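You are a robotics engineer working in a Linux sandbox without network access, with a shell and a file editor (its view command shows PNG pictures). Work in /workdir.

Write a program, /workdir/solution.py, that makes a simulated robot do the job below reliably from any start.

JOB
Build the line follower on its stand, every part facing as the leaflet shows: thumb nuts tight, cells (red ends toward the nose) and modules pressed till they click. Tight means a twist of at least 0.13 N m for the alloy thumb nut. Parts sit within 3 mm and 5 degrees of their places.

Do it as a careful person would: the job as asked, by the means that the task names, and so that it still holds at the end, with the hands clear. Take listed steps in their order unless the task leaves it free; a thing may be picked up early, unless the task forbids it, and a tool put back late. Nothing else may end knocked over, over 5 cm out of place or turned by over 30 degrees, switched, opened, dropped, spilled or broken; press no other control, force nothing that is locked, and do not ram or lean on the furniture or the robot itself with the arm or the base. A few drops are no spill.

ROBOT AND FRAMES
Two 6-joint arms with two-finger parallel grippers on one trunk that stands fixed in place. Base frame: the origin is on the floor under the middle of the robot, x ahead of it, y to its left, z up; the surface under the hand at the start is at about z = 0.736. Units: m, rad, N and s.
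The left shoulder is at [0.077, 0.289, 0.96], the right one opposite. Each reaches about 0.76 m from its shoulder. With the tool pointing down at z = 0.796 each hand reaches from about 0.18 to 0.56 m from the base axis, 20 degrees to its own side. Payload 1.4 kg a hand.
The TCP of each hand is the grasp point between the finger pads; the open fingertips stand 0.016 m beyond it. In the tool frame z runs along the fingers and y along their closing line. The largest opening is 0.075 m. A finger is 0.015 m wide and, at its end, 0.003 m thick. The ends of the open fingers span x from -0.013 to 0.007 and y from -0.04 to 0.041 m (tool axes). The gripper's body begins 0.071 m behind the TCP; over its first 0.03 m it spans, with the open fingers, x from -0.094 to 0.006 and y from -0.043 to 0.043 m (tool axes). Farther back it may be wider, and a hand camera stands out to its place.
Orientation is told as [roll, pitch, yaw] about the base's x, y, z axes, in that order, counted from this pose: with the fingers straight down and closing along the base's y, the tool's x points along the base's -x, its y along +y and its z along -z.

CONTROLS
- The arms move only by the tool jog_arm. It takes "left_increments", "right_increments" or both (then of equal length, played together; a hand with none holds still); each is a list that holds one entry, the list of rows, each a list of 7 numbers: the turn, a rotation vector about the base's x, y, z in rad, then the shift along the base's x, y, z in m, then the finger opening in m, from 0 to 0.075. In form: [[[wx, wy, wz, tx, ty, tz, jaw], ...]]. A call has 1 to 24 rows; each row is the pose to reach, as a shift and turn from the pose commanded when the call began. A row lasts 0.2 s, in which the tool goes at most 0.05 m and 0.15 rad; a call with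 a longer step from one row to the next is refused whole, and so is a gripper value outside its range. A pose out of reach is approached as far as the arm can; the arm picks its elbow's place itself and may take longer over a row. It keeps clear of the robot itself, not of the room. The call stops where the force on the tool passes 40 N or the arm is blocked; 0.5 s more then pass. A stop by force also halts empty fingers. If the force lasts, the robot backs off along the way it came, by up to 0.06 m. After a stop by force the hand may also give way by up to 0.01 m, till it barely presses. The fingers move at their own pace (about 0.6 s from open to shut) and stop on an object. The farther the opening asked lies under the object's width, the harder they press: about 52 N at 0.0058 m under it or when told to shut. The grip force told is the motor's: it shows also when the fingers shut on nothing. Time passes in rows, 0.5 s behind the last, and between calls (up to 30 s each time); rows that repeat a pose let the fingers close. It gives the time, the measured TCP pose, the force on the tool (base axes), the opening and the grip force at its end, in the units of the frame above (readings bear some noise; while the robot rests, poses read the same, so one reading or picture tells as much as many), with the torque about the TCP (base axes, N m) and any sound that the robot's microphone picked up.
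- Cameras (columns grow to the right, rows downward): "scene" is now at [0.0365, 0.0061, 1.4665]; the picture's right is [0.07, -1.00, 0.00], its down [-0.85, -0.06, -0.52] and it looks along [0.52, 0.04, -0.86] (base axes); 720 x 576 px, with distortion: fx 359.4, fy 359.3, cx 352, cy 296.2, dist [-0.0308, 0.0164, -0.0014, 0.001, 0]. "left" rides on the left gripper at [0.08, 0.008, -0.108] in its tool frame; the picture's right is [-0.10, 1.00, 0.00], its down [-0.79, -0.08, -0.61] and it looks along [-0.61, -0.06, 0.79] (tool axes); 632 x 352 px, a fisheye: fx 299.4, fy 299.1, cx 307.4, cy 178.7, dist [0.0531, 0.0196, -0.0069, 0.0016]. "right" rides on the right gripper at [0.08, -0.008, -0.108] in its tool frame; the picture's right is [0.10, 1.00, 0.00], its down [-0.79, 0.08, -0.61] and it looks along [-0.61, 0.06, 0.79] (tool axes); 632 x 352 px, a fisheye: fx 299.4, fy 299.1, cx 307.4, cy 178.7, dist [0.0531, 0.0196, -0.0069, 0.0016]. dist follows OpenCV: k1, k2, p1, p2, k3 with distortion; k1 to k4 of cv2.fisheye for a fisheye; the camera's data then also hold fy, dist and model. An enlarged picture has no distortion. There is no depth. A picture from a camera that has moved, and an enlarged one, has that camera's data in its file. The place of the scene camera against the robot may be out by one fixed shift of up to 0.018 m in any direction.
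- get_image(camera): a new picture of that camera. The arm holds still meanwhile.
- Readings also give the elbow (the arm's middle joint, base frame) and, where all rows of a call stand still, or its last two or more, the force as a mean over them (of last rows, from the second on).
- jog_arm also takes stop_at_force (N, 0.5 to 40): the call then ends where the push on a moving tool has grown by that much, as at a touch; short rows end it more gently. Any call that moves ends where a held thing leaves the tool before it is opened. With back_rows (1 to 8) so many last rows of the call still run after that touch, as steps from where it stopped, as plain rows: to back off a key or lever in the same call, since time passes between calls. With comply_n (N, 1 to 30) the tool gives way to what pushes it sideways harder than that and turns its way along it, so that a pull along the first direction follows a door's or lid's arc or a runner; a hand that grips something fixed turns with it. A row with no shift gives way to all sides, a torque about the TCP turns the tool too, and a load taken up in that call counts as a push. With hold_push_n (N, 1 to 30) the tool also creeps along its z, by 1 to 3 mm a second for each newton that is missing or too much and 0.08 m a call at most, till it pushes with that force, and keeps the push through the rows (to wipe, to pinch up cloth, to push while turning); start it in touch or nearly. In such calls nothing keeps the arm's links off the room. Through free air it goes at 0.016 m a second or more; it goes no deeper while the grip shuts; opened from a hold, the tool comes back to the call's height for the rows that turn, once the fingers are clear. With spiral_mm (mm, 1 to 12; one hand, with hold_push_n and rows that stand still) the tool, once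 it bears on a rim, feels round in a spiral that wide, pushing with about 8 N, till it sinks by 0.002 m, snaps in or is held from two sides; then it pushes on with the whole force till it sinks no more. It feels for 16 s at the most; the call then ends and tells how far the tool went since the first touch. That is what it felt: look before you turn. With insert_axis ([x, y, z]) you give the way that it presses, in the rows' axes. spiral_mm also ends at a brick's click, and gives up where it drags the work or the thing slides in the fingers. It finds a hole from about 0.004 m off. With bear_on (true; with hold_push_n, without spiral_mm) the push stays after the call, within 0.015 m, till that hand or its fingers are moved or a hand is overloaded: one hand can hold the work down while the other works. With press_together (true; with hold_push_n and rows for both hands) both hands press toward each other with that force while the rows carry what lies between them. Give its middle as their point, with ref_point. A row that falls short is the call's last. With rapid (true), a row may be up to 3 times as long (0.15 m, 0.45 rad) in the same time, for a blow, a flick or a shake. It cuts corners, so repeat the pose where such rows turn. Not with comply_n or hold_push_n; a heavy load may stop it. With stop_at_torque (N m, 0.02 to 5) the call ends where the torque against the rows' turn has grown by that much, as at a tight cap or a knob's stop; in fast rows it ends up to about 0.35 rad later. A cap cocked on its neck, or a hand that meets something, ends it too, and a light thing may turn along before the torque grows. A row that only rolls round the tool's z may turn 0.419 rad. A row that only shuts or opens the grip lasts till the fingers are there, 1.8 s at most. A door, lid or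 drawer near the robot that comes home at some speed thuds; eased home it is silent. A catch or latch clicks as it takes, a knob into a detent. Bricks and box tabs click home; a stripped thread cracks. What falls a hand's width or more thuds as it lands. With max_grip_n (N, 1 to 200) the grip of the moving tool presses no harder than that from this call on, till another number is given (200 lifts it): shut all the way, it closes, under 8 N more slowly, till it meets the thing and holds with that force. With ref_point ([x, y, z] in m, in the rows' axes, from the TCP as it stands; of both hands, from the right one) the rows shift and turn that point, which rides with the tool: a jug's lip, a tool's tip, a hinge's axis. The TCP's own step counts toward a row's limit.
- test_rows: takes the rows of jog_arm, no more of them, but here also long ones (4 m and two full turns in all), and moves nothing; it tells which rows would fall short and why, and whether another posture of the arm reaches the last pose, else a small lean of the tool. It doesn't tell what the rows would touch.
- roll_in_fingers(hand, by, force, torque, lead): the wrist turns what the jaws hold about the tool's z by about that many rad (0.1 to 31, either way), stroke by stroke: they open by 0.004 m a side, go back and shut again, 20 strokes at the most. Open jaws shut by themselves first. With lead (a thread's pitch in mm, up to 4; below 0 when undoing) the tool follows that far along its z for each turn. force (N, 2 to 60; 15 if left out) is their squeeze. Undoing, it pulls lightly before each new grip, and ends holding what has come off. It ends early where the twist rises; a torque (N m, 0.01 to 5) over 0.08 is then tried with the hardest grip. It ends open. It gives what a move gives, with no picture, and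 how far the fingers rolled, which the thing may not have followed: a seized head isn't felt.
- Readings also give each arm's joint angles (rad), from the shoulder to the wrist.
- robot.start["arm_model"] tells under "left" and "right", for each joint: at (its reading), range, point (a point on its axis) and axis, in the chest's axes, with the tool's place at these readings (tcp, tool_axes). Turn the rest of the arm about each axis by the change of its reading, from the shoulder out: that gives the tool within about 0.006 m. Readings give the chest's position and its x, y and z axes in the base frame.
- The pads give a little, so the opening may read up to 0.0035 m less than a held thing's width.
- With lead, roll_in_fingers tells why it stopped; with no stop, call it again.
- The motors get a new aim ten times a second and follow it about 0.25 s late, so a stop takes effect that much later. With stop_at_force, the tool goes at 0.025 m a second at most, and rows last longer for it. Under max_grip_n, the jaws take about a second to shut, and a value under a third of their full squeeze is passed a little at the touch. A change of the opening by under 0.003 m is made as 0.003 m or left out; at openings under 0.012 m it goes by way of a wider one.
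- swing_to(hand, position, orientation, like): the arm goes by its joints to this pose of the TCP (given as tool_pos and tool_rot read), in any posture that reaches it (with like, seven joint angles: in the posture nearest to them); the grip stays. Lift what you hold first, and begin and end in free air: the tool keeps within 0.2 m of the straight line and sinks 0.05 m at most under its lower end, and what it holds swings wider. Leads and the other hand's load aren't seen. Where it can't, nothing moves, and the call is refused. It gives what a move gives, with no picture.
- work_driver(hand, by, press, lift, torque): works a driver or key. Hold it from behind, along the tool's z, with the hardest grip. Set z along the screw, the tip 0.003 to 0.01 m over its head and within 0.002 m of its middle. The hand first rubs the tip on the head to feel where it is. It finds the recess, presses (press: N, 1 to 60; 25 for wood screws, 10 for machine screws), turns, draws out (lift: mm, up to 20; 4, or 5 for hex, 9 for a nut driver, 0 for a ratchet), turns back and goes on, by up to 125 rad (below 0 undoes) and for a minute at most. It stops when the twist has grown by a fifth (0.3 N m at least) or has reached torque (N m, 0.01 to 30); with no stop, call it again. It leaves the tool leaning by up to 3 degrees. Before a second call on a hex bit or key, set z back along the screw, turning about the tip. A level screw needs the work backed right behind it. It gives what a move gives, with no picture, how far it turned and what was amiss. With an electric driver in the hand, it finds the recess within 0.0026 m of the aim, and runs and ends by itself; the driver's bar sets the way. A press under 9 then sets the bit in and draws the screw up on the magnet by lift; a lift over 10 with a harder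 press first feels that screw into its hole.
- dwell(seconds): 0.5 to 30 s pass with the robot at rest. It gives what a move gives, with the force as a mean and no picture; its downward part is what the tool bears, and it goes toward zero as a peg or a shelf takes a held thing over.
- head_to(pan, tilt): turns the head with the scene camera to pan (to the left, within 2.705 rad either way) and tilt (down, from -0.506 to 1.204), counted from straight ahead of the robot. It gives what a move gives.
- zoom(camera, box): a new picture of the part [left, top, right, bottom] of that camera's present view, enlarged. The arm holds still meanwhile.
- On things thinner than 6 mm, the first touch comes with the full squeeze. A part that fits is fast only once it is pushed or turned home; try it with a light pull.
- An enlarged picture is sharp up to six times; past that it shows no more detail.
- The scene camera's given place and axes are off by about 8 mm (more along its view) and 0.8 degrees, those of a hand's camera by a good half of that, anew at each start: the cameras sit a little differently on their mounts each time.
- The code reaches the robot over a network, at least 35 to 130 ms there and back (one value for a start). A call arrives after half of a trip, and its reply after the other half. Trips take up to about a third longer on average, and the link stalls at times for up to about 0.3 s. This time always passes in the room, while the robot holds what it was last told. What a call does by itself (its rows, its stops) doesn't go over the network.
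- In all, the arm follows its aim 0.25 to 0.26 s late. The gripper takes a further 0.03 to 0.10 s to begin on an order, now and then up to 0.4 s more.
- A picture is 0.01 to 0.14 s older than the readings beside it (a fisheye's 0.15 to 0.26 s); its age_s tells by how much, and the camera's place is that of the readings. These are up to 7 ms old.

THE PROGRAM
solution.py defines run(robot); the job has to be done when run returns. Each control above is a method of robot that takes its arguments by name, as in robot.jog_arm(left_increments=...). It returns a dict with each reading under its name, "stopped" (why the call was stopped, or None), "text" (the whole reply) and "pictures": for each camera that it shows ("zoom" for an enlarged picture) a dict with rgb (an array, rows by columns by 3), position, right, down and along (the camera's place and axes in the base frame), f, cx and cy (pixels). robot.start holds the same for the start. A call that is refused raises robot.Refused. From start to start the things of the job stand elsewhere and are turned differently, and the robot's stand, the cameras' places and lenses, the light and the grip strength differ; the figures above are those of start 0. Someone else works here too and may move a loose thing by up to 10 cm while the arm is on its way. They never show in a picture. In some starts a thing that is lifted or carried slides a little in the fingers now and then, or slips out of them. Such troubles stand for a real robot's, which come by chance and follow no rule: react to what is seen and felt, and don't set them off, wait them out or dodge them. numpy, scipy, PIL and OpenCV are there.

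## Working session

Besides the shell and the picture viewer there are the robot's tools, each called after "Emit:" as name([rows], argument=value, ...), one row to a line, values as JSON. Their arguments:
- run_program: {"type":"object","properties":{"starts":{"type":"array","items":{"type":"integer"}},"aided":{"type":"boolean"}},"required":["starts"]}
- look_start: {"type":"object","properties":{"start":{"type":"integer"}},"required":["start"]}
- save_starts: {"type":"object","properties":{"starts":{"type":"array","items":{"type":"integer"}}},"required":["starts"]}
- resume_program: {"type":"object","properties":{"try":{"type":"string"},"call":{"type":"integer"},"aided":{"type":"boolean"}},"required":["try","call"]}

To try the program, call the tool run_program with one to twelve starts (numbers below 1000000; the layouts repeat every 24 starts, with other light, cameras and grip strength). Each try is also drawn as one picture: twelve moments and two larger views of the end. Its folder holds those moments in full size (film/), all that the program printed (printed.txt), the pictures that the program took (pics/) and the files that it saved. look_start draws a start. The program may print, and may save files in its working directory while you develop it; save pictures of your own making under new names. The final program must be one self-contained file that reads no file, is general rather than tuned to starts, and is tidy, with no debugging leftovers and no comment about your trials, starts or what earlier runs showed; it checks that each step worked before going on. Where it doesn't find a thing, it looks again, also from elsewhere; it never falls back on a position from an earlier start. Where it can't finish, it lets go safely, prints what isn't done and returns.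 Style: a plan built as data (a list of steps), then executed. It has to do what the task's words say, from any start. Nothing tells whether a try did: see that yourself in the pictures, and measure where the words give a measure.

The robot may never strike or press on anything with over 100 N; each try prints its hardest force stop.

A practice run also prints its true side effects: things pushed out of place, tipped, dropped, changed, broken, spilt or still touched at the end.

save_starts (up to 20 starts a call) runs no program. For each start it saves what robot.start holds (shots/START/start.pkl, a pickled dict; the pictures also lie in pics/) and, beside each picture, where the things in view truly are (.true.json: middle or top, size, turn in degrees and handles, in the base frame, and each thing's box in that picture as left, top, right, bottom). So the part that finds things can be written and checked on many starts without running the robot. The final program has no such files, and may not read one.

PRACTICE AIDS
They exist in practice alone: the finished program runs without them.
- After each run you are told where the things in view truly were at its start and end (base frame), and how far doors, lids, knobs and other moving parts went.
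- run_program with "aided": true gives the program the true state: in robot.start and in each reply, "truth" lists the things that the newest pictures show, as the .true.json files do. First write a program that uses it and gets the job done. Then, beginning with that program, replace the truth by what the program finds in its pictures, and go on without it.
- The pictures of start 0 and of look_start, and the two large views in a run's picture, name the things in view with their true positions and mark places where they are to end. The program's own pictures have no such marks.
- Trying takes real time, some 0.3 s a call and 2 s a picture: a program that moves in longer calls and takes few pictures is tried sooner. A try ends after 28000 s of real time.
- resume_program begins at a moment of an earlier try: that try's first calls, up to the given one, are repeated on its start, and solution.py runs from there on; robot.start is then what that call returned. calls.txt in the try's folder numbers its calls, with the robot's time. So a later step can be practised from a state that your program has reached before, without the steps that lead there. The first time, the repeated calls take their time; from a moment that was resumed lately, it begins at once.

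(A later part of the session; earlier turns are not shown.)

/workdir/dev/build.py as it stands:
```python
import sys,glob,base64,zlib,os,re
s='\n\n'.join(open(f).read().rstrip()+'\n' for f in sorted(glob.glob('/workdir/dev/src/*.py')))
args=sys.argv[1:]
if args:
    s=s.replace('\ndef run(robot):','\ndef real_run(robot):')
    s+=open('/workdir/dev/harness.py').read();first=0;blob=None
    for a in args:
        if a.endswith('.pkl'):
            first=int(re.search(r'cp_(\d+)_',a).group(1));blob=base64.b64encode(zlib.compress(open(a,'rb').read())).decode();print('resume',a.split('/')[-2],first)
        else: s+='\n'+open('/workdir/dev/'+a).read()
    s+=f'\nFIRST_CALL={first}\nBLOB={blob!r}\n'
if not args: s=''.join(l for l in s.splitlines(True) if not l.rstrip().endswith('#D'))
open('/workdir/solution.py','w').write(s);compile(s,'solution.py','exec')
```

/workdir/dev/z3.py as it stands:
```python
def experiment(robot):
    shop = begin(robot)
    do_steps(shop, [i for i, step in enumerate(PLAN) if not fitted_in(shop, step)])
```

```bash
cd /workdir/dev; head -12 w13.py; (python u9.py 0 13 > /tmp/u9a.txt 2>&1 &) ; python u9.py 15 5 2>&1 | tail; sleep 5; cat /tmp/u9a.txt; df -h /workdir | tail -1; du -sh ../runs
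```

```text
from lib import *
import re
FLIP=frame(rot_x(np.pi),(0,0,.012))
for run in sys.argv[1:]:
  for f in sorted(glob.glob(f'/workdir/runs/{run}*')):
    r=f.split('/')[-1]
    for l in open(f+'/log.txt'):
        m=re.match(r"\[(\d+) \d+s\] study \[(.*?)\] \[\('thum', (\d+), (\d+), \d+, ([\d.]+)",l)
        if not m or float(m[5])<.45 or 10<int(m[3])<170: continue
        shop,hand=replay(r,int(m[1]));place=np.array(m[2].split(),float)*MM
        view=hand.view(place,.1);part=next((p for p in shop.parts if p.kind=='thumb nut' and norm(p.middle-place)<.012),None)
        others=shop.landmarks(part)+shop.clutter(part)+hand.bodies();scale=max(2,round(view.f*MM/norm(place-view.pose[:3,3])))
    buzzer [301. 150.   9.] tilt 0 x [0.9 0.5] z [0. 0.] l r0.78 [0.6 0.8] r r0.72 [-0.1  1. ] near []
    buzzer [301. 150.   9.] tilt 0 x [0.9 0.5] z [0. 0.] l r0.78 [0.6 0.8] r r0.72 [-0.1  1. ] near []
15 [thu6L] [buz!!] dri1L dri5L cla4L thu4L cel1L cel2L dec14RL thu1L thu(90)13RL buz!! dri18RL con11RL ran(99)9L/L lin7RL lin6RL 80s
5 [lin3*8R] dri1L dri6L cla6L thu3R cel4L cel7L dec9R thu2L thu7R buz(104)23R/L dri10RL con10R ran(90)8RL lin1L lin6RL 72s
0 [lin8L] dri1L dri3L cla6L thu4R cel2L cel9LL dec9R thu1L thu6R buz7RL dri10RL con5L ran(90)8RL lin1L lin6RL 58s
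13 dri4L dri8LR cla8LR thu1R cel2R cel9L dec3R thu6R thu1R buz8R dri6R con(177)25R/R/R ran(90)19R/R lin18R lin(82)21RLL 75s
/dev/vda        252G  3.5G   78G   5% /
1.9G	../runs
```

```bash
cd /workdir/dev; python build.py z2.py z3.py
```

```text
(no output)
```

Emit:
run_program(starts=[61,48,49,50,51,53,54,57,58,59,64,65], aided=true)

```text
start 61: the program ran to its end; ended at 1491 s after 812 calls; force stops 0; side effects: none; picture: runs/047_start61/film.png
truly, at the start (base frame, m): drive unit middle [0.625, 0.201, 0.79], turned -101.0 degrees; drive unit middle [0.605, 0.103, 0.79], turned -101.0 degrees; clamp bar middle [0.603, 0.283, 0.773], turned -101.0 degrees; upper deck middle [0.555, -0.385, 0.774], turned -101.0 degrees; lithium cell middle [0.437, -0.033, 0.767], turned -89.0 degrees; line sensor middle [0.434, -0.283, 0.765], turned 94.0 degrees; lithium cell middle [0.512, 0.088, 0.767], turned 65.0 degrees; line sensor middle [0.359, -0.152, 0.753], turned 131.0 degrees; alloy thumb nut middle [0.566, -0.286, 0.764], turned 103.0 degrees; alloy thumb nut middle [0.475, -0.408, 0.764], turned 96.0 degrees; alloy thumb nut middle [0.387, -0.556, 0.752], turned -94.0 degrees; controller board middle [0.507, -0.573, 0.752], turned -89.0 degrees; driver module middle [0.317, -0.515, 0.755], turned -116.0 degrees; buzzer module middle [0.368, -0.363, 0.767], turned 140.0 degrees; range sensor middle [0.337, -0.266, 0.754], turned 88.0 degrees
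truly, at the end (base frame, m): drive unit middle [0.563, -0.226, 0.794], turned 79.0 degrees; drive unit middle [0.483, -0.211, 0.794], turned -101.0 degrees; clamp bar middle [0.523, -0.218, 0.809], turned -100.0 degrees; upper deck middle [0.543, -0.119, 0.816], turned -101.0 degrees; lithium cell middle [0.56, -0.122, 0.793], turned -101.0 degrees; line sensor middle [0.595, 0.0, 0.791], turned 78.0 degrees; lithium cell middle [0.526, -0.115, 0.793], turned -101.0 degrees; line sensor middle [0.304, -0.233, 0.754], turned 138.0 degrees; alloy thumb nut middle [0.531, -0.177, 0.821], turned -86.0 degrees; alloy thumb nut middle [0.554, -0.059, 0.821], turned 133.0 degrees; alloy thumb nut middle [0.523, -0.218, 0.818], turned 28.0 degrees; controller board middle [0.537, -0.147, 0.824], turned -100.0 degrees; driver module middle [0.543, -0.117, 0.826], turned -101.0 degrees; buzzer module middle [0.549, -0.089, 0.827], turned 79.0 degrees; range sensor middle [0.56, -0.03, 0.8], turned -101.0 degrees
TROUBLE the fingers do not get round the drive unit
TROUBLE the fingers have lost the thumb nut
TROUBLE the fingers do not get round the cell
TROUBLE the deck does not sit right
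TROUBLE the fingers do not get round the thumb nut
TROUBLE the line sensor is no longer where it was
TROUBLE the line sensor is no longer where it was
TROUBLE the line sensor is no longer where it was
TROUBLE the line sensor is no longer where it was
FAILED at step 14
calls 812 sim 1491 real 2185

start 48: the program ran to its end; ended at 1664 s after 924 calls; force stops 0; side effects: none; picture: runs/047_start48/film.png
truly, at the start (base frame, m): drive unit middle [0.437, 0.402, 0.781], turned -76.0 degrees; drive unit middle [0.461, 0.305, 0.781], turned -76.0 degrees; clamp bar middle [0.382, 0.468, 0.763], turned -76.0 degrees; upper deck middle [0.623, -0.157, 0.765], turned -76.0 degrees; lithium cell middle [0.336, 0.262, 0.758], turned 105.0 degrees; line sensor middle [0.605, 0.036, 0.755], turned 65.0 degrees; lithium cell middle [0.63, 0.097, 0.758], turned 100.0 degrees; line sensor middle [0.55, -0.288, 0.755], turned 10.0 degrees; alloy thumb nut middle [0.515, -0.072, 0.754], turned 22.0 degrees; alloy thumb nut middle [0.316, -0.049, 0.742], turned -24.0 degrees; alloy thumb nut middle [0.386, 0.021, 0.754], turned 14.0 degrees; controller board middle [0.372, -0.087, 0.743], turned -89.0 degrees; driver module middle [0.671, -0.334, 0.745], turned 149.0 degrees; buzzer module middle [0.49, -0.379, 0.746], turned 16.0 degrees; range sensor middle [0.581, -0.344, 0.752], turned -76.0 degrees; robot chassis middle [0.495, 0.09, 0.786], turned -76.0 degrees
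truly, at the end (base frame, m): drive unit middle [0.562, -0.01, 0.785], turned 104.0 degrees; drive unit middle [0.483, -0.03, 0.785], turned -76.0 degrees; clamp bar middle [0.523, -0.02, 0.8], turned -77.0 degrees; upper deck middle [0.498, 0.079, 0.807], turned -77.0 degrees; lithium cell middle [0.515, 0.083, 0.784], turned -76.0 degrees; line sensor middle [0.497, 0.208, 0.782], turned 104.0 degrees; lithium cell middle [0.481, 0.075, 0.784], turned -77.0 degrees; line sensor middle [0.44, 0.195, 0.782], turned 104.0 degrees; alloy thumb nut middle [0.512, 0.021, 0.811], turned -1.0 degrees; alloy thumb nut middle [0.522, -0.02, 0.809], turned -79.0 degrees; alloy thumb nut middle [0.484, 0.137, 0.811], turned -23.0 degrees; controller board middle [0.505, 0.051, 0.815], turned -76.0 degrees; driver module middle [0.498, 0.081, 0.817], turned -77.0 degrees; buzzer module middle [0.491, 0.109, 0.817], turned 104.0 degrees; range sensor middle [0.477, 0.167, 0.79], turned -76.0 degrees
TROUBLE the fingers do not get round the deck
TROUBLE the range sensor does not go into its seat
TROUBLE the line sensor does not go into its seat
calls 924 sim 1664 real 2765

start 49: the program ran to its end; ended at 1546 s after 906 calls; force stops 0; side effects: none; picture: runs/047_start49/film.png
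truly, at the start (base frame, m): drive unit middle [0.531, 0.173, 0.78], turned -95.0 degrees; drive unit middle [0.523, 0.074, 0.78], turned -95.0 degrees; clamp bar middle [0.5, 0.253, 0.762], turned -95.0 degrees; upper deck middle [0.529, -0.417, 0.764], turned -95.0 degrees; lithium cell middle [0.316, -0.122, 0.745], turned -66.0 degrees; line sensor middle [0.462, -0.322, 0.755], turned 100.0 degrees; lithium cell middle [0.434, 0.073, 0.757], turned -95.0 degrees; line sensor middle [0.31, -0.255, 0.743], turned 23.0 degrees; alloy thumb nut middle [0.401, -0.109, 0.753], turned -14.0 degrees; alloy thumb nut middle [0.435, -0.511, 0.753], turned 27.0 degrees; alloy thumb nut middle [0.49, -0.533, 0.753], turned -79.0 degrees; controller board middle [0.347, -0.426, 0.755], turned 17.0 degrees; driver module middle [0.381, -0.239, 0.757], turned 103.0 degrees; buzzer module middle [0.587, -0.466, 0.757], turned 25.0 degrees; range sensor middle [0.482, -0.618, 0.743], turned 57.0 degrees
truly, at the end (base frame, m): drive unit middle [0.519, -0.258, 0.784], turned 86.0 degrees; drive unit middle [0.438, -0.251, 0.784], turned -95.0 degrees; clamp bar middle [0.478, -0.255, 0.799], turned -93.0 degrees; upper deck middle [0.487, -0.153, 0.806], turned -95.0 degrees; lithium cell middle [0.504, -0.155, 0.783], turned -95.0 degrees; line sensor middle [0.467, -0.025, 0.781], turned 85.0 degrees; lithium cell middle [0.469, -0.152, 0.783], turned -95.0 degrees; line sensor middle [0.525, -0.03, 0.781], turned -96.0 degrees; alloy thumb nut middle [0.478, -0.255, 0.808], turned 124.0 degrees; alloy thumb nut middle [0.491, -0.094, 0.81], turned -133.0 degrees; alloy thumb nut middle [0.481, -0.213, 0.81], turned -154.0 degrees; controller board middle [0.484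, -0.182, 0.814], turned -95.0 degrees; driver module middle [0.487, -0.151, 0.816], turned -95.0 degrees; buzzer module middle [0.489, -0.122, 0.816], turned 85.0 degrees; range sensor middle [0.493, -0.064, 0.79], turned -94.0 degrees; robot chassis middle [0.487, -0.141, 0.785], turned -95.0 degrees
TROUBLE the cell does not go into its seat
TROUBLE the cell does not go into its seat
TROUBLE the cell has slid in the fingers
TROUBLE the controller does not go into its seat
TROUBLE the fingers do not get round the range sensor
calls 906 sim 1546 real 2617

start 50: the program ran to its end; ended at 2109 s after 1050 calls; force stops 0; side effects: none; picture: runs/047_start50/film.png
truly, at the start (base frame, m): drive unit middle [0.548, 0.145, 0.787], turned -98.0 degrees; drive unit middle [0.534, 0.046, 0.787], turned -98.0 degrees; clamp bar middle [0.521, 0.227, 0.77], turned -98.0 degrees; upper deck middle [0.514, -0.444, 0.771], turned -98.0 degrees; lithium cell middle [0.385, -0.081, 0.764], turned 44.0 degrees; line sensor middle [0.595, -0.193, 0.762], turned 132.0 degrees; lithium cell middle [0.445, 0.05, 0.764], turned -98.0 degrees; line sensor middle [0.43, -0.532, 0.762], turned 71.0 degrees; alloy thumb nut middle [0.586, -0.352, 0.761], turned -173.0 degrees; alloy thumb nut middle [0.223, -0.404, 0.749], turned 89.0 degrees; alloy thumb nut middle [0.386, -0.559, 0.761], turned -111.0 degrees; controller board middle [0.298, -0.295, 0.75], turned -63.0 degrees; driver module middle [0.475, -0.587, 0.764], turned 131.0 degrees; buzzer module middle [0.364, -0.516, 0.764], turned 80.0 degrees; range sensor middle [0.596, -0.501, 0.763], turned -33.0 degrees; robot chassis middle [0.487, -0.166, 0.792], turned -98.0 degrees
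truly, at the end (base frame, m): drive unit middle [0.511, -0.286, 0.791], turned 82.0 degrees; drive unit middle [0.43, -0.273, 0.791], turned -98.0 degrees; clamp bar middle [0.47, -0.279, 0.806], turned 82.0 degrees; upper deck middle [0.484, -0.178, 0.813], turned -98.0 degrees; lithium cell middle [0.502, -0.181, 0.79], turned -98.0 degrees; line sensor middle [0.473, -0.05, 0.789], turned 82.0 degrees; lithium cell middle [0.467, -0.176, 0.79], turned -98.0 degrees; line sensor middle [0.53, -0.058, 0.789], turned 82.0 degrees; alloy thumb nut middle [0.493, -0.119, 0.818], turned 173.0 degrees; alloy thumb nut middle [0.223, -0.404, 0.749], turned 89.0 degrees; alloy thumb nut middle [0.471, -0.28, 0.815], turned -44.0 degrees; controller board middle [0.479, -0.207, 0.822], turned -98.0 degrees; driver module middle [0.484, -0.176, 0.824], turned -99.0 degrees; buzzer module middle [0.488, -0.148, 0.824], turned 82.0 degrees; range sensor middle [0.497, -0.089, 0.797], turned -99.0 degrees; robot chassis middle [0.486, -0.167, 0.792], turned -98.0 degrees
TROUBLE the cell has slid in the fingers
TROUBLE the cell does not click
TROUBLE the fingers have missed the thumb nut
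TROUBLE the thumb nut is no longer where it was
TROUBLE the fingers have missed the thumb nut
TROUBLE the thumb nut is no longer where it was
FAILED at step 8
calls 1050 sim 2109 real 3059

start 51: the program ran to its end; ended at 1439 s after 744 calls; force stops 0; side effects: none; picture: runs/047_start51/film.png
truly, at the start (base frame, m): drive unit middle [0.613, 0.167, 0.779], turned -99.0 degrees; drive unit middle [0.596, 0.068, 0.779], turned -99.0 degrees; clamp bar middle [0.589, 0.249, 0.762], turned -100.0 degrees; upper deck middle [0.563, -0.421, 0.763], turned -100.0 degrees; lithium cell middle [0.462, 0.108, 0.756], turned 84.0 degrees; line sensor middle [0.44, -0.304, 0.754], turned -100.0 degrees; lithium cell middle [0.675, -0.029, 0.756], turned -163.0 degrees; line sensor middle [0.66, -0.434, 0.754], turned 24.0 degrees; alloy thumb nut middle [0.573, -0.316, 0.753], turned 71.0 degrees; alloy thumb nut middle [0.361, -0.529, 0.753], turned -5.0 degrees; alloy thumb nut middle [0.44, -0.608, 0.741], turned 149.0 degrees; controller board middle [0.411, -0.352, 0.754], turned -96.0 degrees; driver module middle [0.356, -0.573, 0.744], turned 112.0 degrees; buzzer module middle [0.501, -0.38, 0.756], turned -14.0 degrees; range sensor middle [0.316, -0.497, 0.743], turned 132.0 degrees; robot chassis middle [0.543, -0.143, 0.784], turned -100.0 degrees
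truly, at the end (base frame, m): drive unit middle [0.564, -0.262, 0.783], turned 80.0 degrees; drive unit middle [0.484, -0.249, 0.783], turned -99.0 degrees; clamp bar middle [0.524, -0.255, 0.798], turned -100.0 degrees; upper deck middle [0.541, -0.155, 0.805], turned -99.0 degrees; lithium cell middle [0.558, -0.158, 0.782], turned -99.0 degrees; line sensor middle [0.59, -0.035, 0.78], turned -101.0 degrees; lithium cell middle [0.674, -0.028, 0.756], turned -163.0 degrees; line sensor middle [0.533, -0.026, 0.78], turned -98.0 degrees; alloy thumb nut middle [0.531, -0.214, 0.81], turned -60.0 degrees; alloy thumb nut middle [0.524, -0.255, 0.807], turned 85.0 degrees; alloy thumb nut middle [0.551, -0.096, 0.81], turned 147.0 degrees; controller board middle [0.536, -0.184, 0.813], turned -99.0 degrees; driver module middle [0.541, -0.153, 0.815], turned -99.0 degrees; buzzer module middle [0.546, -0.125, 0.816], turned -99.0 degrees; range sensor middle [0.556, -0.066, 0.789], turned -101.0 degrees
TROUBLE there is no way to grip the cell
TROUBLE there is no way to grip the cell
TROUBLE there is no way to grip the cell
TROUBLE the fingers do not get round the drive unit
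TROUBLE the fingers do not get round the drive unit
TROUBLE the drive unit slipped out of the fingers
TROUBLE there is no way to grip the cell
TROUBLE there is no way to grip the cell
TROUBLE there is no way to grip the cell
TROUBLE there is no way to grip the cell
FAILED at step 5
TROUBLE the fingers do not get round the range sensor
calls 744 sim 1438 real 2331

start 53: the program ran to its end; ended at 293 s after 129 calls; force stops 0; side effects: none; picture: runs/047_start53/film.png
truly, at the start (base frame, m): drive unit middle [0.511, 0.385, 0.788], turned -87.0 degrees; drive unit middle [0.516, 0.285, 0.788], turned -87.0 degrees; clamp bar middle [0.47, 0.46, 0.771], turned -87.0 degrees; upper deck middle [0.586, -0.201, 0.773], turned -87.0 degrees; lithium cell middle [0.374, 0.367, 0.765], turned 135.0 degrees; line sensor middle [0.643, -0.069, 0.763], turned -170.0 degrees; lithium cell middle [0.607, 0.117, 0.765], turned 60.0 degrees; line sensor middle [0.45, -0.265, 0.763], turned 32.0 degrees; alloy thumb nut middle [0.636, -0.109, 0.762], turned -32.0 degrees; alloy thumb nut middle [0.366, -0.11, 0.75], turned 22.0 degrees; alloy thumb nut middle [0.526, -0.395, 0.75], turned 18.0 degrees; controller board middle [0.502, -0.226, 0.763], turned -167.0 degrees; driver module middle [0.587, -0.312, 0.765], turned -141.0 degrees; buzzer module middle [0.324, -0.287, 0.752], turned 39.0 degrees; range sensor middle [0.422, -0.366, 0.764], turned -97.0 degrees; robot chassis middle [0.508, 0.067, 0.793], turned -87.0 degrees
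truly, at the end (base frame, m): drive unit middle [0.502, 0.386, 0.788], turned -85.0 degrees; drive unit middle [0.472, -0.049, 0.793], turned -87.0 degrees; clamp bar middle [0.47, 0.46, 0.771], turned -87.0 degrees; upper deck middle [0.586, -0.201, 0.773], turned -87.0 degrees; lithium cell middle [0.374, 0.367, 0.765], turned 135.0 degrees; line sensor middle [0.3, 0.041, 0.751], turned -117.0 degrees; lithium cell middle [0.607, 0.117, 0.765], turned 60.0 degrees; line sensor middle [0.45, -0.265, 0.763], turned 32.0 degrees; alloy thumb nut middle [0.636, -0.109, 0.762], turned -32.0 degrees; alloy thumb nut middle [0.366, -0.11, 0.75], turned 22.0 degrees; alloy thumb nut middle [0.526, -0.395, 0.75], turned 18.0 degrees; controller board middle [0.502, -0.226, 0.763], turned -167.0 degrees; driver module middle [0.587, -0.312, 0.765], turned -141.0 degrees; buzzer module middle [0.324, -0.287, 0.752], turned 39.0 degrees; range sensor middle [0.422, -0.366, 0.764], turned -97.0 degrees
TROUBLE the drive unit slipped out of the fingers

  File "solution.py", line 2828, in experiment
    do_steps(shop, [i for i, step in enumerate(PLAN) if not fitted_in(shop, step)])
    ~~~~~~~~^^^^^^^^^^^^^^^^^^^^^^^^^^^^^^^^^^^^^^^^^^^^^^^^^^^^^^^^^^^^^^^^^^^^^^^
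  File "solution.py", line 2801, in do_steps
    if attempt(shop, partial(carry_out, step=step)):
       ~~~~~~~^^^^^^^^^^^^^^^^^^^^^^^^^^^^^^^^^^^^^
  File "solution.py", line 2679, in attempt
    search(shop)
    ~~~~~~^^^^^^
  File "solution.py", line 1826, in search
    hope[survey(shop, hand, q, point)] *= 0.05
         ~~~~~~^^^^^^^^^^^^^^^^^^^^^^
  File "solution.py", line 1803, in survey
    return take_stock(shop, hand, view)
  File "solution.py", line 1777, in take_stock
    found = study(shop, hand, part.middle, [], part.span + 0.06, part)
  File "solution.py", line 1751, in study
    say('study', place / MM, [(f.kind[:4], int(np.degrees(np.arccos(np.clip(f.pose[2, 2], -1, 1)))), int(f.evidence), int(f.area), round(float(f.match), 2)) for f in ([best] + findings[:3] if best else [])])  #D
                                                                                                     ~~~^^^^^^^^^^^^
OverflowError: cannot convert float infinity to integer

calls 129 sim 292 real 763

start 54: the program ran to its end; ended at 1519 s after 834 calls; force stops 0; side effects: none; picture: runs/047_start54/film.png
truly, at the start (base frame, m): drive unit middle [0.523, 0.401, 0.782], turned -85.0 degrees; drive unit middle [0.532, 0.301, 0.782], turned -85.0 degrees; clamp bar middle [0.479, 0.474, 0.764], turned -85.0 degrees; upper deck middle [0.621, -0.181, 0.766], turned -85.0 degrees; lithium cell middle [0.402, 0.137, 0.758], turned 81.0 degrees; line sensor middle [0.474, -0.114, 0.756], turned 27.0 degrees; lithium cell middle [0.61, 0.29, 0.758], turned 107.0 degrees; line sensor middle [0.398, -0.135, 0.744], turned -136.0 degrees; alloy thumb nut middle [0.65, -0.039, 0.755], turned -162.0 degrees; alloy thumb nut middle [0.377, -0.009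, 0.743], turned -70.0 degrees; alloy thumb nut middle [0.444, -0.034, 0.755], turned -1.0 degrees; controller board middle [0.487, -0.351, 0.756], turned -112.0 degrees; driver module middle [0.534, -0.251, 0.758], turned 23.0 degrees; buzzer module middle [0.521, -0.166, 0.759], turned -117.0 degrees; range sensor middle [0.465, -0.221, 0.757], turned 144.0 degrees; robot chassis middle [0.533, 0.083, 0.787], turned -85.0 degrees
truly, at the end (base frame, m): drive unit middle [0.584, -0.028, 0.786], turned 94.0 degrees; drive unit middle [0.503, -0.034, 0.785], turned -85.0 degrees; clamp bar middle [0.543, -0.031, 0.801], turned -82.0 degrees; upper deck middle [0.535, 0.072, 0.808], turned -85.0 degrees; lithium cell middle [0.552, 0.073, 0.784], turned -85.0 degrees; line sensor middle [0.495, 0.194, 0.783], turned 95.0 degrees; lithium cell middle [0.517, 0.07, 0.784], turned -85.0 degrees; line sensor middle [0.553, 0.199, 0.783], turned -85.0 degrees; alloy thumb nut middle [0.543, -0.031, 0.81], turned -41.0 degrees; alloy thumb nut middle [0.529, 0.131, 0.812], turned -91.0 degrees; alloy thumb nut middle [0.54, 0.011, 0.812], turned -83.0 degrees; controller board middle [0.537, 0.043, 0.816], turned -85.0 degrees; driver module middle [0.535, 0.074, 0.818], turned -85.0 degrees; buzzer module middle [0.532, 0.103, 0.818], turned 95.0 degrees; range sensor middle [0.527, 0.161, 0.791], turned -85.0 degrees
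TROUBLE the range sensor does not go into its seat
calls 834 sim 1519 real 2482

start 57: the program ran to its end; ended at 248 s after 99 calls; force stops 0; side effects: none; picture: runs/047_start57/film.png
truly, at the start (base frame, m): drive unit middle [0.533, 0.276, 0.791], turned -90.0 degrees; drive unit middle [0.534, 0.176, 0.791], turned -90.0 degrees; clamp bar middle [0.495, 0.352, 0.774], turned -90.0 degrees; upper deck middle [0.584, -0.312, 0.775], turned -90.0 degrees; lithium cell middle [0.528, 0.426, 0.756], turned 21.0 degrees; line sensor middle [0.618, -0.117, 0.766], turned -115.0 degrees; lithium cell middle [0.633, 0.167, 0.768], turned -56.0 degrees; line sensor middle [0.636, -0.432, 0.766], turned -151.0 degrees; alloy thumb nut middle [0.562, -0.2, 0.765], turned 126.0 degrees; alloy thumb nut middle [0.406, -0.236, 0.765], turned -30.0 degrees; alloy thumb nut middle [0.329, -0.041, 0.753], turned 143.0 degrees; controller board middle [0.42, -0.457, 0.766], turned -178.0 degrees; driver module middle [0.396, -0.147, 0.768], turned -122.0 degrees; buzzer module middle [0.651, -0.341, 0.768], turned 133.0 degrees; range sensor middle [0.382, -0.301, 0.764], turned -180.0 degrees
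truly, at the end (base frame, m): drive unit middle [0.528, 0.247, 0.79], turned 179.0 degrees; drive unit middle [0.535, 0.175, 0.791], turned -89.0 degrees; clamp bar middle [0.495, 0.352, 0.774], turned -90.0 degrees; upper deck middle [0.584, -0.312, 0.775], turned -90.0 degrees; lithium cell middle [0.528, 0.426, 0.756], turned 21.0 degrees; line sensor middle [0.296, -0.133, 0.754], turned 153.0 degrees; lithium cell middle [0.633, 0.167, 0.768], turned -56.0 degrees; line sensor middle [0.636, -0.432, 0.766], turned -151.0 degrees; alloy thumb nut middle [0.562, -0.2, 0.765], turned 126.0 degrees; alloy thumb nut middle [0.406, -0.236, 0.765], turned -30.0 degrees; alloy thumb nut middle [0.329, -0.041, 0.753], turned 143.0 degrees; controller board middle [0.42, -0.457, 0.766], turned -178.0 degrees; driver module middle [0.396, -0.147, 0.768], turned -122.0 degrees; buzzer module middle [0.651, -0.341, 0.768], turned 133.0 degrees; range sensor middle [0.382, -0.301, 0.764], turned -180.0 degrees; robot chassis middle [0.518, -0.042, 0.796], turned -90.0 degrees
TROUBLE the line sensor is no longer where it was
TROUBLE the drive unit slipped out of the fingers

  File "solution.py", line 2828, in experiment
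    do_steps(shop, [i for i, step in enumerate(PLAN) if not fitted_in(shop, step)])
    ~~~~~~~~^^^^^^^^^^^^^^^^^^^^^^^^^^^^^^^^^^^^^^^^^^^^^^^^^^^^^^^^^^^^^^^^^^^^^^^
  File "solution.py", line 2801, in do_steps
    if attempt(shop, partial(carry_out, step=step)):
       ~~~~~~~^^^^^^^^^^^^^^^^^^^^^^^^^^^^^^^^^^^^^
  File "solution.py", line 2679, in attempt
    search(shop)
    ~~~~~~^^^^^^
  File "solution.py", line 1826, in search
    hope[survey(shop, hand, q, point)] *= 0.05
         ~~~~~~^^^^^^^^^^^^^^^^^^^^^^
  File "solution.py", line 1803, in survey
    return take_stock(shop, hand, view)
  File "solution.py", line 1777, in take_stock
    found = study(shop, hand, part.middle, [], part.span + 0.06, part)
  File "solution.py", line 1751, in study
    say('study', place / MM, [(f.kind[:4], int(np.degrees(np.arccos(np.clip(f.pose[2, 2], -1, 1)))), int(f.evidence), int(f.area), round(float(f.match), 2)) for f in ([best] + findings[:3] if best else [])])  #D
                                                                                                     ~~~^^^^^^^^^^^^
OverflowError: cannot convert float infinity to integer

calls 99 sim 248 real 712

start 58: the program ran to its end; ended at 821 s after 474 calls; force stops 0; side effects: none; picture: runs/047_start58/film.png
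truly, at the start (base frame, m): drive unit middle [0.466, 0.317, 0.791], turned -80.0 degrees; drive unit middle [0.483, 0.219, 0.791], turned -80.0 degrees; clamp bar middle [0.415, 0.386, 0.774], turned -80.0 degrees; upper deck middle [0.614, -0.254, 0.775], turned -80.0 degrees; lithium cell middle [0.335, 0.424, 0.764], turned 118.0 degrees; line sensor middle [0.622, -0.088, 0.766], turned -166.0 degrees; lithium cell middle [0.391, 0.139, 0.768], turned -73.0 degrees; line sensor middle [0.634, -0.388, 0.766], turned -73.0 degrees; alloy thumb nut middle [0.476, -0.202, 0.765], turned 177.0 degrees; alloy thumb nut middle [0.293, -0.031, 0.753], turned 128.0 degrees; alloy thumb nut middle [0.398, -0.051, 0.765], turned -153.0 degrees; controller board middle [0.394, -0.157, 0.763], turned 102.0 degrees; driver module middle [0.389, -0.277, 0.756], turned -24.0 degrees; buzzer module middle [0.679, -0.231, 0.768], turned 148.0 degrees; range sensor middle [0.582, -0.441, 0.755], turned 101.0 degrees
truly, at the end (base frame, m): drive unit middle [0.564, -0.104, 0.795], turned 100.0 degrees; drive unit middle [0.484, -0.118, 0.795], turned -80.0 degrees; clamp bar middle [0.524, -0.111, 0.81], turned -79.0 degrees; upper deck middle [0.506, -0.009, 0.817], turned -80.0 degrees; lithium cell middle [0.489, -0.013, 0.794], turned -80.0 degrees; line sensor middle [0.292, -0.116, 0.754], turned -80.0 degrees; lithium cell middle [0.523, -0.007, 0.794], turned -80.0 degrees; line sensor middle [0.634, -0.387, 0.766], turned -73.0 degrees; alloy thumb nut middle [0.523, -0.11, 0.819], turned 83.0 degrees; alloy thumb nut middle [0.293, -0.031, 0.753], turned 128.0 degrees; alloy thumb nut middle [0.398, -0.051, 0.765], turned -153.0 degrees; controller board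 middle [0.392, -0.158, 0.762], turned 100.0 degrees; driver module middle [0.389, -0.277, 0.756], turned -24.0 degrees; buzzer module middle [0.679, -0.231, 0.768], turned 148.0 degrees; range sensor middle [0.582, -0.441, 0.755], turned 101.0 degrees; robot chassis middle [0.504, 0.002, 0.796], turned -80.0 degrees
TROUBLE the drive unit is no longer where it was
TROUBLE the drive unit is no longer where it was
TROUBLE the thumb nut is never where it was seen
TROUBLE the thumb nut is no longer where it was

  File "solution.py", line 2828, in experiment
    do_steps(shop, [i for i, step in enumerate(PLAN) if not fitted_in(shop, step)])
    ~~~~~~~~^^^^^^^^^^^^^^^^^^^^^^^^^^^^^^^^^^^^^^^^^^^^^^^^^^^^^^^^^^^^^^^^^^^^^^^
  File "solution.py", line 2801, in do_steps
    if attempt(shop, partial(carry_out, step=step)):
       ~~~~~~~^^^^^^^^^^^^^^^^^^^^^^^^^^^^^^^^^^^^^
  File "solution.py", line 2679, in attempt
    search(shop)
    ~~~~~~^^^^^^
  File "solution.py", line 1826, in search
    hope[survey(shop, hand, q, point)] *= 0.05
         ~~~~~~^^^^^^^^^^^^^^^^^^^^^^
  File "solution.py", line 1803, in survey
    return take_stock(shop, hand, view)
  File "solution.py", line 1777, in take_stock
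    found = study(shop, hand, part.middle, [], part.span + 0.06, part)
  File "solution.py", line 1751, in study
    say('study', place / MM, [(f.kind[:4], int(np.degrees(np.arccos(np.clip(f.pose[2, 2], -1, 1)))), int(f.evidence), int(f.area), round(float(f.match), 2)) for f in ([best] + findings[:3] if best else [])])  #D
                                                                                                     ~~~^^^^^^^^^^^^
OverflowError: cannot convert float infinity to integer

calls 474 sim 820 real 1526

start 59: the program ran to its end; ended at 1937 s after 1063 calls; force stops 0; side effects: none; picture: runs/047_start59/film.png
truly, at the start (base frame, m): drive unit middle [0.643, 0.293, 0.792], turned -101.0 degrees; drive unit middle [0.624, 0.195, 0.792], turned -101.0 degrees; clamp bar middle [0.621, 0.376, 0.775], turned -101.0 degrees; upper deck middle [0.576, -0.293, 0.776], turned -101.0 degrees; lithium cell middle [0.469, 0.245, 0.765], turned 180.0 degrees; line sensor middle [0.631, -0.162, 0.767], turned -106.0 degrees; lithium cell middle [0.535, 0.204, 0.769], turned -101.0 degrees; line sensor middle [0.399, -0.116, 0.755], turned 143.0 degrees; alloy thumb nut middle [0.487, 0.039, 0.766], turned -165.0 degrees; alloy thumb nut middle [0.449, -0.018, 0.766], turned -130.0 degrees; alloy thumb nut middle [0.252, -0.238, 0.754], turned 53.0 degrees; controller board middle [0.424, -0.47, 0.755], turned 103.0 degrees; driver module middle [0.481, -0.253, 0.769], turned -53.0 degrees; buzzer module middle [0.535, -0.472, 0.757], turned -93.0 degrees; range sensor middle [0.367, -0.217, 0.756], turned 24.0 degrees; robot chassis middle [0.565, -0.015, 0.797], turned -101.0 degrees
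truly, at the end (base frame, m): drive unit middle [0.582, -0.135, 0.796], turned 78.0 degrees; drive unit middle [0.502, -0.119, 0.796], turned -101.0 degrees; clamp bar middle [0.542, -0.126, 0.811], turned -99.0 degrees; upper deck middle [0.563, -0.026, 0.818], turned -101.0 degrees; lithium cell middle [0.58, -0.03, 0.795], turned -102.0 degrees; line sensor middle [0.559, 0.103, 0.793], turned -101.0 degrees; lithium cell middle [0.545, -0.023, 0.795], turned -102.0 degrees; line sensor middle [0.616, 0.091, 0.793], turned -102.0 degrees; alloy thumb nut middle [0.55, -0.085, 0.823], turned -73.0 degrees; alloy thumb nut middle [0.574, 0.032, 0.823], turned 140.0 degrees; alloy thumb nut middle [0.542, -0.126, 0.82], turned 43.0 degrees; controller board middle [0.557, -0.054, 0.826], turned -101.0 degrees; driver module middle [0.563, -0.024, 0.828], turned -101.0 degrees; buzzer module middle [0.568, 0.005, 0.828], turned -101.0 degrees; range sensor middle [0.58, 0.062, 0.802], turned -101.0 degrees
TROUBLE the line sensor is no longer where it was
TROUBLE the driver does not click
TROUBLE the driver has slid in the fingers
TROUBLE the line sensor does not go into its seat
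calls 1063 sim 1937 real 3042

start 64: the program ran to its end; ended at 269 s after 143 calls; force stops 0; side effects: lf bar is still touched; picture: runs/047_start64/film.png
truly, at the start (base frame, m): drive unit middle [0.615, 0.276, 0.784], turned -102.0 degrees; drive unit middle [0.593, 0.179, 0.784], turned -102.0 degrees; clamp bar middle [0.595, 0.36, 0.766], turned -103.0 degrees; upper deck middle [0.534, -0.308, 0.768], turned -103.0 degrees; lithium cell middle [0.509, 0.324, 0.76], turned 91.0 degrees; line sensor middle [0.611, -0.15, 0.758], turned -175.0 degrees; lithium cell middle [0.505, 0.19, 0.76], turned -103.0 degrees; line sensor middle [0.378, 0.04, 0.746], turned 4.0 degrees; alloy thumb nut middle [0.476, -0.213, 0.757], turned -103.0 degrees; alloy thumb nut middle [0.448, 0.067, 0.757], turned 166.0 degrees; alloy thumb nut middle [0.408, -0.398, 0.757], turned -156.0 degrees; controller board middle [0.403, -0.503, 0.746], turned -85.0 degrees; driver module middle [0.517, -0.458, 0.76], turned -166.0 degrees; buzzer module middle [0.616, -0.364, 0.761], turned 136.0 degrees; range sensor middle [0.355, -0.291, 0.759], turned -19.0 degrees
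truly, at the end (base frame, m): drive unit middle [0.543, -0.15, 0.788], turned 77.0 degrees; drive unit middle [0.463, -0.132, 0.788], turned -102.0 degrees; clamp bar middle [0.6, 0.359, 0.804], turned -103.0 degrees; upper deck middle [0.534, -0.308, 0.768], turned -103.0 degrees; lithium cell middle [0.51, 0.324, 0.761], turned 91.0 degrees; line sensor middle [0.339, -0.018, 0.746], turned -133.0 degrees; lithium cell middle [0.505, 0.19, 0.76], turned -103.0 degrees; line sensor middle [0.378, 0.04, 0.746], turned 4.0 degrees; alloy thumb nut middle [0.476, -0.213, 0.757], turned -103.0 degrees; alloy thumb nut middle [0.448, 0.067, 0.757], turned 166.0 degrees; alloy thumb nut middle [0.408, -0.398, 0.757], turned -156.0 degrees; controller board middle [0.403, -0.503, 0.746], turned -85.0 degrees; driver module middle [0.517, -0.458, 0.76], turned -166.0 degrees; buzzer module middle [0.616, -0.364, 0.761], turned 136.0 degrees; range sensor middle [0.355, -0.291, 0.759], turned -19.0 degrees; robot chassis middle [0.529, -0.029, 0.789], turned -103.0 degrees
TROUBLE there is no place to put the clamp bar down
TROUBLE there is no place to put the clamp bar down
TROUBLE there is no place to put the clamp bar down
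TROUBLE there is no place to put the clamp bar down
FAILED at step 2
TROUBLE there is no place to put the clamp bar down
TROUBLE there is no place to put the clamp bar down
TROUBLE there is no place to put the clamp bar down
TROUBLE there is no place to put the clamp bar down
calls 143 sim 268 real 614

start 65: the program ran to its end; ended at 2030 s after 1073 calls; force stops 0; side effects: none; picture: runs/047_start65/film.png
truly, at the start (base frame, m): drive unit middle [0.581, 0.223, 0.785], turned -97.0 degrees; drive unit middle [0.569, 0.124, 0.785], turned -97.0 degrees; clamp bar middle [0.554, 0.304, 0.767], turned -97.0 degrees; upper deck middle [0.554, -0.366, 0.769], turned -97.0 degrees; lithium cell middle [0.372, -0.049, 0.75], turned 90.0 degrees; line sensor middle [0.427, -0.254, 0.759], turned -97.0 degrees; lithium cell middle [0.48, 0.127, 0.762], turned -97.0 degrees; line sensor middle [0.324, -0.307, 0.747], turned -129.0 degrees; alloy thumb nut middle [0.644, -0.079, 0.758], turned 74.0 degrees; alloy thumb nut middle [0.312, -0.419, 0.746], turned 65.0 degrees; alloy thumb nut middle [0.348, -0.45, 0.758], turned 158.0 degrees; controller board middle [0.388, -0.532, 0.747], turned 70.0 degrees; driver module middle [0.447, -0.489, 0.761], turned -150.0 degrees; buzzer module middle [0.329, -0.282, 0.748], turned -124.0 degrees; range sensor middle [0.493, -0.559, 0.748], turned -68.0 degrees; robot chassis middle [0.524, -0.089, 0.79], turned -97.0 degrees
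truly, at the end (base frame, m): drive unit middle [0.468, -0.196, 0.789], turned -98.0 degrees; drive unit middle [0.549, -0.207, 0.789], turned 83.0 degrees; clamp bar middle [0.509, -0.202, 0.804], turned -98.0 degrees; upper deck middle [0.523, -0.101, 0.811], turned -97.0 degrees; lithium cell middle [0.505, -0.098, 0.787], turned -97.0 degrees; line sensor middle [0.567, 0.021, 0.786], turned 83.0 degrees; lithium cell middle [0.539, -0.103, 0.787], turned -98.0 degrees; line sensor middle [0.509, 0.028, 0.786], turned -96.0 degrees; alloy thumb nut middle [0.509, -0.202, 0.813], turned 30.0 degrees; alloy thumb nut middle [0.514, -0.16, 0.815], turned -136.0 degrees; alloy thumb nut middle [0.53, -0.041, 0.815], turned 175.0 degrees; controller board middle [0.518, -0.13, 0.819], turned -97.0 degrees; driver module middle [0.523, -0.099, 0.821], turned -97.0 degrees; buzzer module middle [0.526, -0.071, 0.821], turned -98.0 degrees; range sensor middle [0.534, -0.011, 0.794], turned -98.0 degrees
TROUBLE the fingers do not get round the drive unit
TROUBLE the fingers do not get round the drive unit
TROUBLE no buzzer is to be found
TROUBLE the fingers do not get round the range sensor
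calls 1073 sim 2030 real 2982
```

```bash
cd /workdir/dev; sed -i 's/int(f.evidence), int(f.area)/int(max(f.evidence, -9999)), int(f.area)/' src/i_search.py; ./V 047_start{48,49,54,59,65} 047_start61 047_start50 047_start51; for s in 53 57; do ./L 047_start$s 170 | grep -B14 -A6 "slipped out" | head -24; echo; done; grep -n "slipped" -B8 -A6 src/f_eye.py; cat M
```

```text
047_start48 15 chassis [0. 1. 0.] 0.0 0
047_start49 15 chassis [0. 0. 0.] 0.0 0
047_start50 15 chassis [-1. -1.  0.] 0.0 0 rear nut on the deck [42.4  0.7 -3. ] y0 t0;
047_start51 15 chassis [0. 0. 0.] 1.0 0 near cell [ 0.1 34.9  0.5] y1 t0;
047_start54 15 chassis [0. 0. 0.] 0.0 0 clamp bar [ 0.5 -0.4 -0. ] y3 t0;
047_start59 15 chassis [0. 0. 0.] 0.0 0 clamp bar [-0.3  0.  -0.3] y2 t0;
047_start61 15 chassis [0. 0. 0.] 0.0 0 near line sensor [-0.1 57.6 -0.2] y-1 t0;
047_start65 15 chassis [0. 0. 0.] 0.0 0
[84 178s] done 0 40 s 32 calls
[84 178s] === STEP 1 far drive unit
[84 178s] start drive unit 4.8 left width 8.0 24.0 skew 0.0 along [0. 0. -1.] tip [12. -61.5 18.55] 1
[85 183s] travel left 17 to [-305.92 -10.72 96.75] miss [-0.01 0.43 0.22 -0.82 0.38 -0.3] None
[86 183s] look 0.71 296 [0.13 0.49 -0.03 -1.65 -1.33 0.97]
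[87 183s] study [-317.1 17.64 32.5] [('driv', 2, 872, 1742, 0.84), ('driv', 2, 872, 1742, 0.84)]
[87 183s] found off by [0.43 -2.95 -0.09 0.2 -0.32 1.13]
[88 185s] at grip [0.65 0.15 -0.35 1.14 1.18 2.28]
[89 187s] nudge [3.23 5.93 0. 0. 0. 3.56] [1.95 11.44 0.53 0.05 0. 8.62] 
[90 188s] nudge [0. -6.26 0. 0. -3.02 -6.27] [0. -3.11 -0.28 1.14 -12.25 -9.64] 
[91 189s] nudge [7.31 0. 0. 0. 25.95 1.04] [5.4 -1.14 -0.49 -0.38 22.46 1.15] 
[91 189s] settled [0.37 -0.52 0.07 -0.03 0.21 0.04] [-0.03 3.01 -0.09]
[92 190s] gripped 7.7 of 8.0 51.1
[93 192s] SOUND stopped in row 4 (left hand): the held thing left the tool; the commanded pose is now the measured one
[94 192s] TROUBLE the drive unit slipped out of the fingers
[95 194s] travel left 4 to [-360.41 -20.32 169.73] miss [0.45 0.2 -0.04 -1.97 -0.18 3.06] None
[96 194s] look 0.6 242 [0.04 -0.01 0.04 -2. 0.08 0.67]
[97 194s] study [-315.67 21.1 68.96] [('driv', 4, -2675, 1970, 0.08), ('driv', 4, -2675, 1970, 0.08)]
[98 194s] study [-316.79 -13.14 7.] [('cont', 89, 500, 524, 0.2), ('cont', 89, 500, 524, 0.2), ('cont', 89, 483, 517, 0.18), ('cont', 111, 473, 695, 0.12)]
[99 194s] study [-240.07 27.7 7.] [('thum', 74, -238, 348, 0.19), ('thum', 74, -238, 348, 0.19), ('thum', 82, -287, 309, 0.2), ('thum', 103, -292, 250, 0.39)]
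[100 194s] study [-324.15 53.72 7.] [('line', 70, -102, 120, 0.03), ('line', 70, -102, 120, 0.03), ('thum', 73, -140, 213, 0.16), ('thum', 76, -142, 208, 0.28)]

[69 170s] put down [-0.04 -0.14 0.09 0. 1.3 0.88] [-1.47 -1.73 3.4]
[71 172s] === STEP 0 near drive unit
[71 172s] start drive unit 2.41 left width 8.0 24.0 skew 0.0 along [-0. 0. -1.] tip [-12. -61.5 14.05] 1
[72 176s] travel left 14 to [-330.31 -12.42 92.01] miss [-0.49 0.35 0.12 -1.21 -1.32 -0.54] None
[73 176s] look 0.6 251 [0.08 0.02 -0.11 -0.54 0.05 -1.08]
[74 176s] study [-317.1 17.64 32.5] [('driv', 0, 1331, 1692, 0.89), ('driv', 0, 1331, 1692, 0.89)]
[74 176s] found off by [0.22 -0.19 0.21 -0.07 -0.19 0.27]
[75 179s] at grip [0.12 -0.14 0.03 -0.05 0.19 -0.44]
[75 179s] settled [0.12 -0.14 0.03 -0.05 0.19 -0.44] [-0.48 0.18 3.]
[76 180s] gripped 7.8 of 8.0 51.8
[78 181s] look 0.54 111 [-0.04 -0.13 0.11 1.81 -0.41 0.4]
[78 181s] held 0.73 [-0.67 1.43 0.04 0.22 0.11 0.13]
[78 181s] stop 1.79 True [114. -41.16 36.5] tilt 40.0 along [0.66 -0.01 -0.75] 24.0
[79 184s] SOUND stopped in row 6 (left hand): the held thing left the tool; the commanded pose is now the measured one
[80 185s] TROUBLE the drive unit slipped out of the fingers
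[81 188s] travel left 8 to [-92.93 -0.09 147.49] miss [-0.55 0.88 -0.16 -1.41 -2.36 -3.86] None
[82 188s] look 0.78 760 [0.01 -0.12 0.03 0.2 -1.41 0.72]
[83 188s] study [-94.25 27.36 165.12] [('driv', 25, -3658, 1912, 0.09), ('driv', 25, -3658, 1912, 0.09)]
[84 188s] study [-281.92 7.27 7.] [('thum', 133, 713, 377, 0.26), ('rang', 61, 824, 824, 0.11), ('thum', 43, 731, 381, 0.12), ('rang', 73, 747, 763, 0.08)]
[85 188s] study [71.22 50.43 7.] [('thum', 73, -142, 304, 0.27), ('thum', 73, -142, 304, 0.27), ('thum', 78, -172, 246, 0.24), ('thum', 82, -174, 265, 0.26)]
[86 188s] study [-316.83 53.23 7.] [('buzz', 96, -47, 372, 0.09), ('buzz', 96, -47, 372, 0.09), ('buzz', 87, -48, 394, 0.12), ('buzz', 87, -79, 423, 0.06)]

80-        """The part that was held, with its last pose."""
81-        part, self.held, self.weight = self.held, None, 0.0
82-        part.pose = self.load
83-        return part
84-
85-    def send(self, aims, jaws=None, **options):
86-        reply = super().send(aims, jaws, **options)
87-        if self.held and self.empty:
88:            raise Trouble(f"the {self.held.kind} slipped out of the fingers")
89-        return reply
90-
91-    @property
92-    def camera(self):
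93-        return self.pose @ self.mount
94-
#!/usr/bin/env python
# M run cols size call[_tag]...   (run/call selects another run)
import os,sys;os.chdir('/workdir/dev');sys.path.insert(0,'.')
from lib import *
run,cols,size=sys.argv[1],int(sys.argv[2]),int(sys.argv[3]);ims=[]
for a in sys.argv[4:]:
    r,_,a=a.rpartition('/');r=r or run;n,_,t=a.partition('_');n=int(n);f=open(folder(r)+'/snaps.pkl','rb');S=[]
    try:
        while True:
            x=loads(f)
            if x[0]==n and x[1].startswith(t): S.append(x)
            if x[0]>n: break
    except EOFError: pass
    shop,hand,p=stored(r,n)
    for _,tag,pose,bodies,others in S[-1:] or [(n,'raw',hand.camera,shop.landmarks(),hand.bodies())]:
        im=cv2.resize(overlay(View(p,pose),bodies,others,1,gain=120/(p['rgb'].mean()+5),spacing=4),(size,size),interpolation=cv2.INTER_AREA);cv2.putText(im,f'{n} {tag}',(3,14),0,.5,(0,255,255),1);ims.append(im)
while len(ims)%cols: ims.append(ims[0]*0)
cv2.imwrite('/workdir/pics/m1.png',np.vstack([np.hstack(ims[i:i+cols]) for i in range(0,len(ims),cols)]))
```

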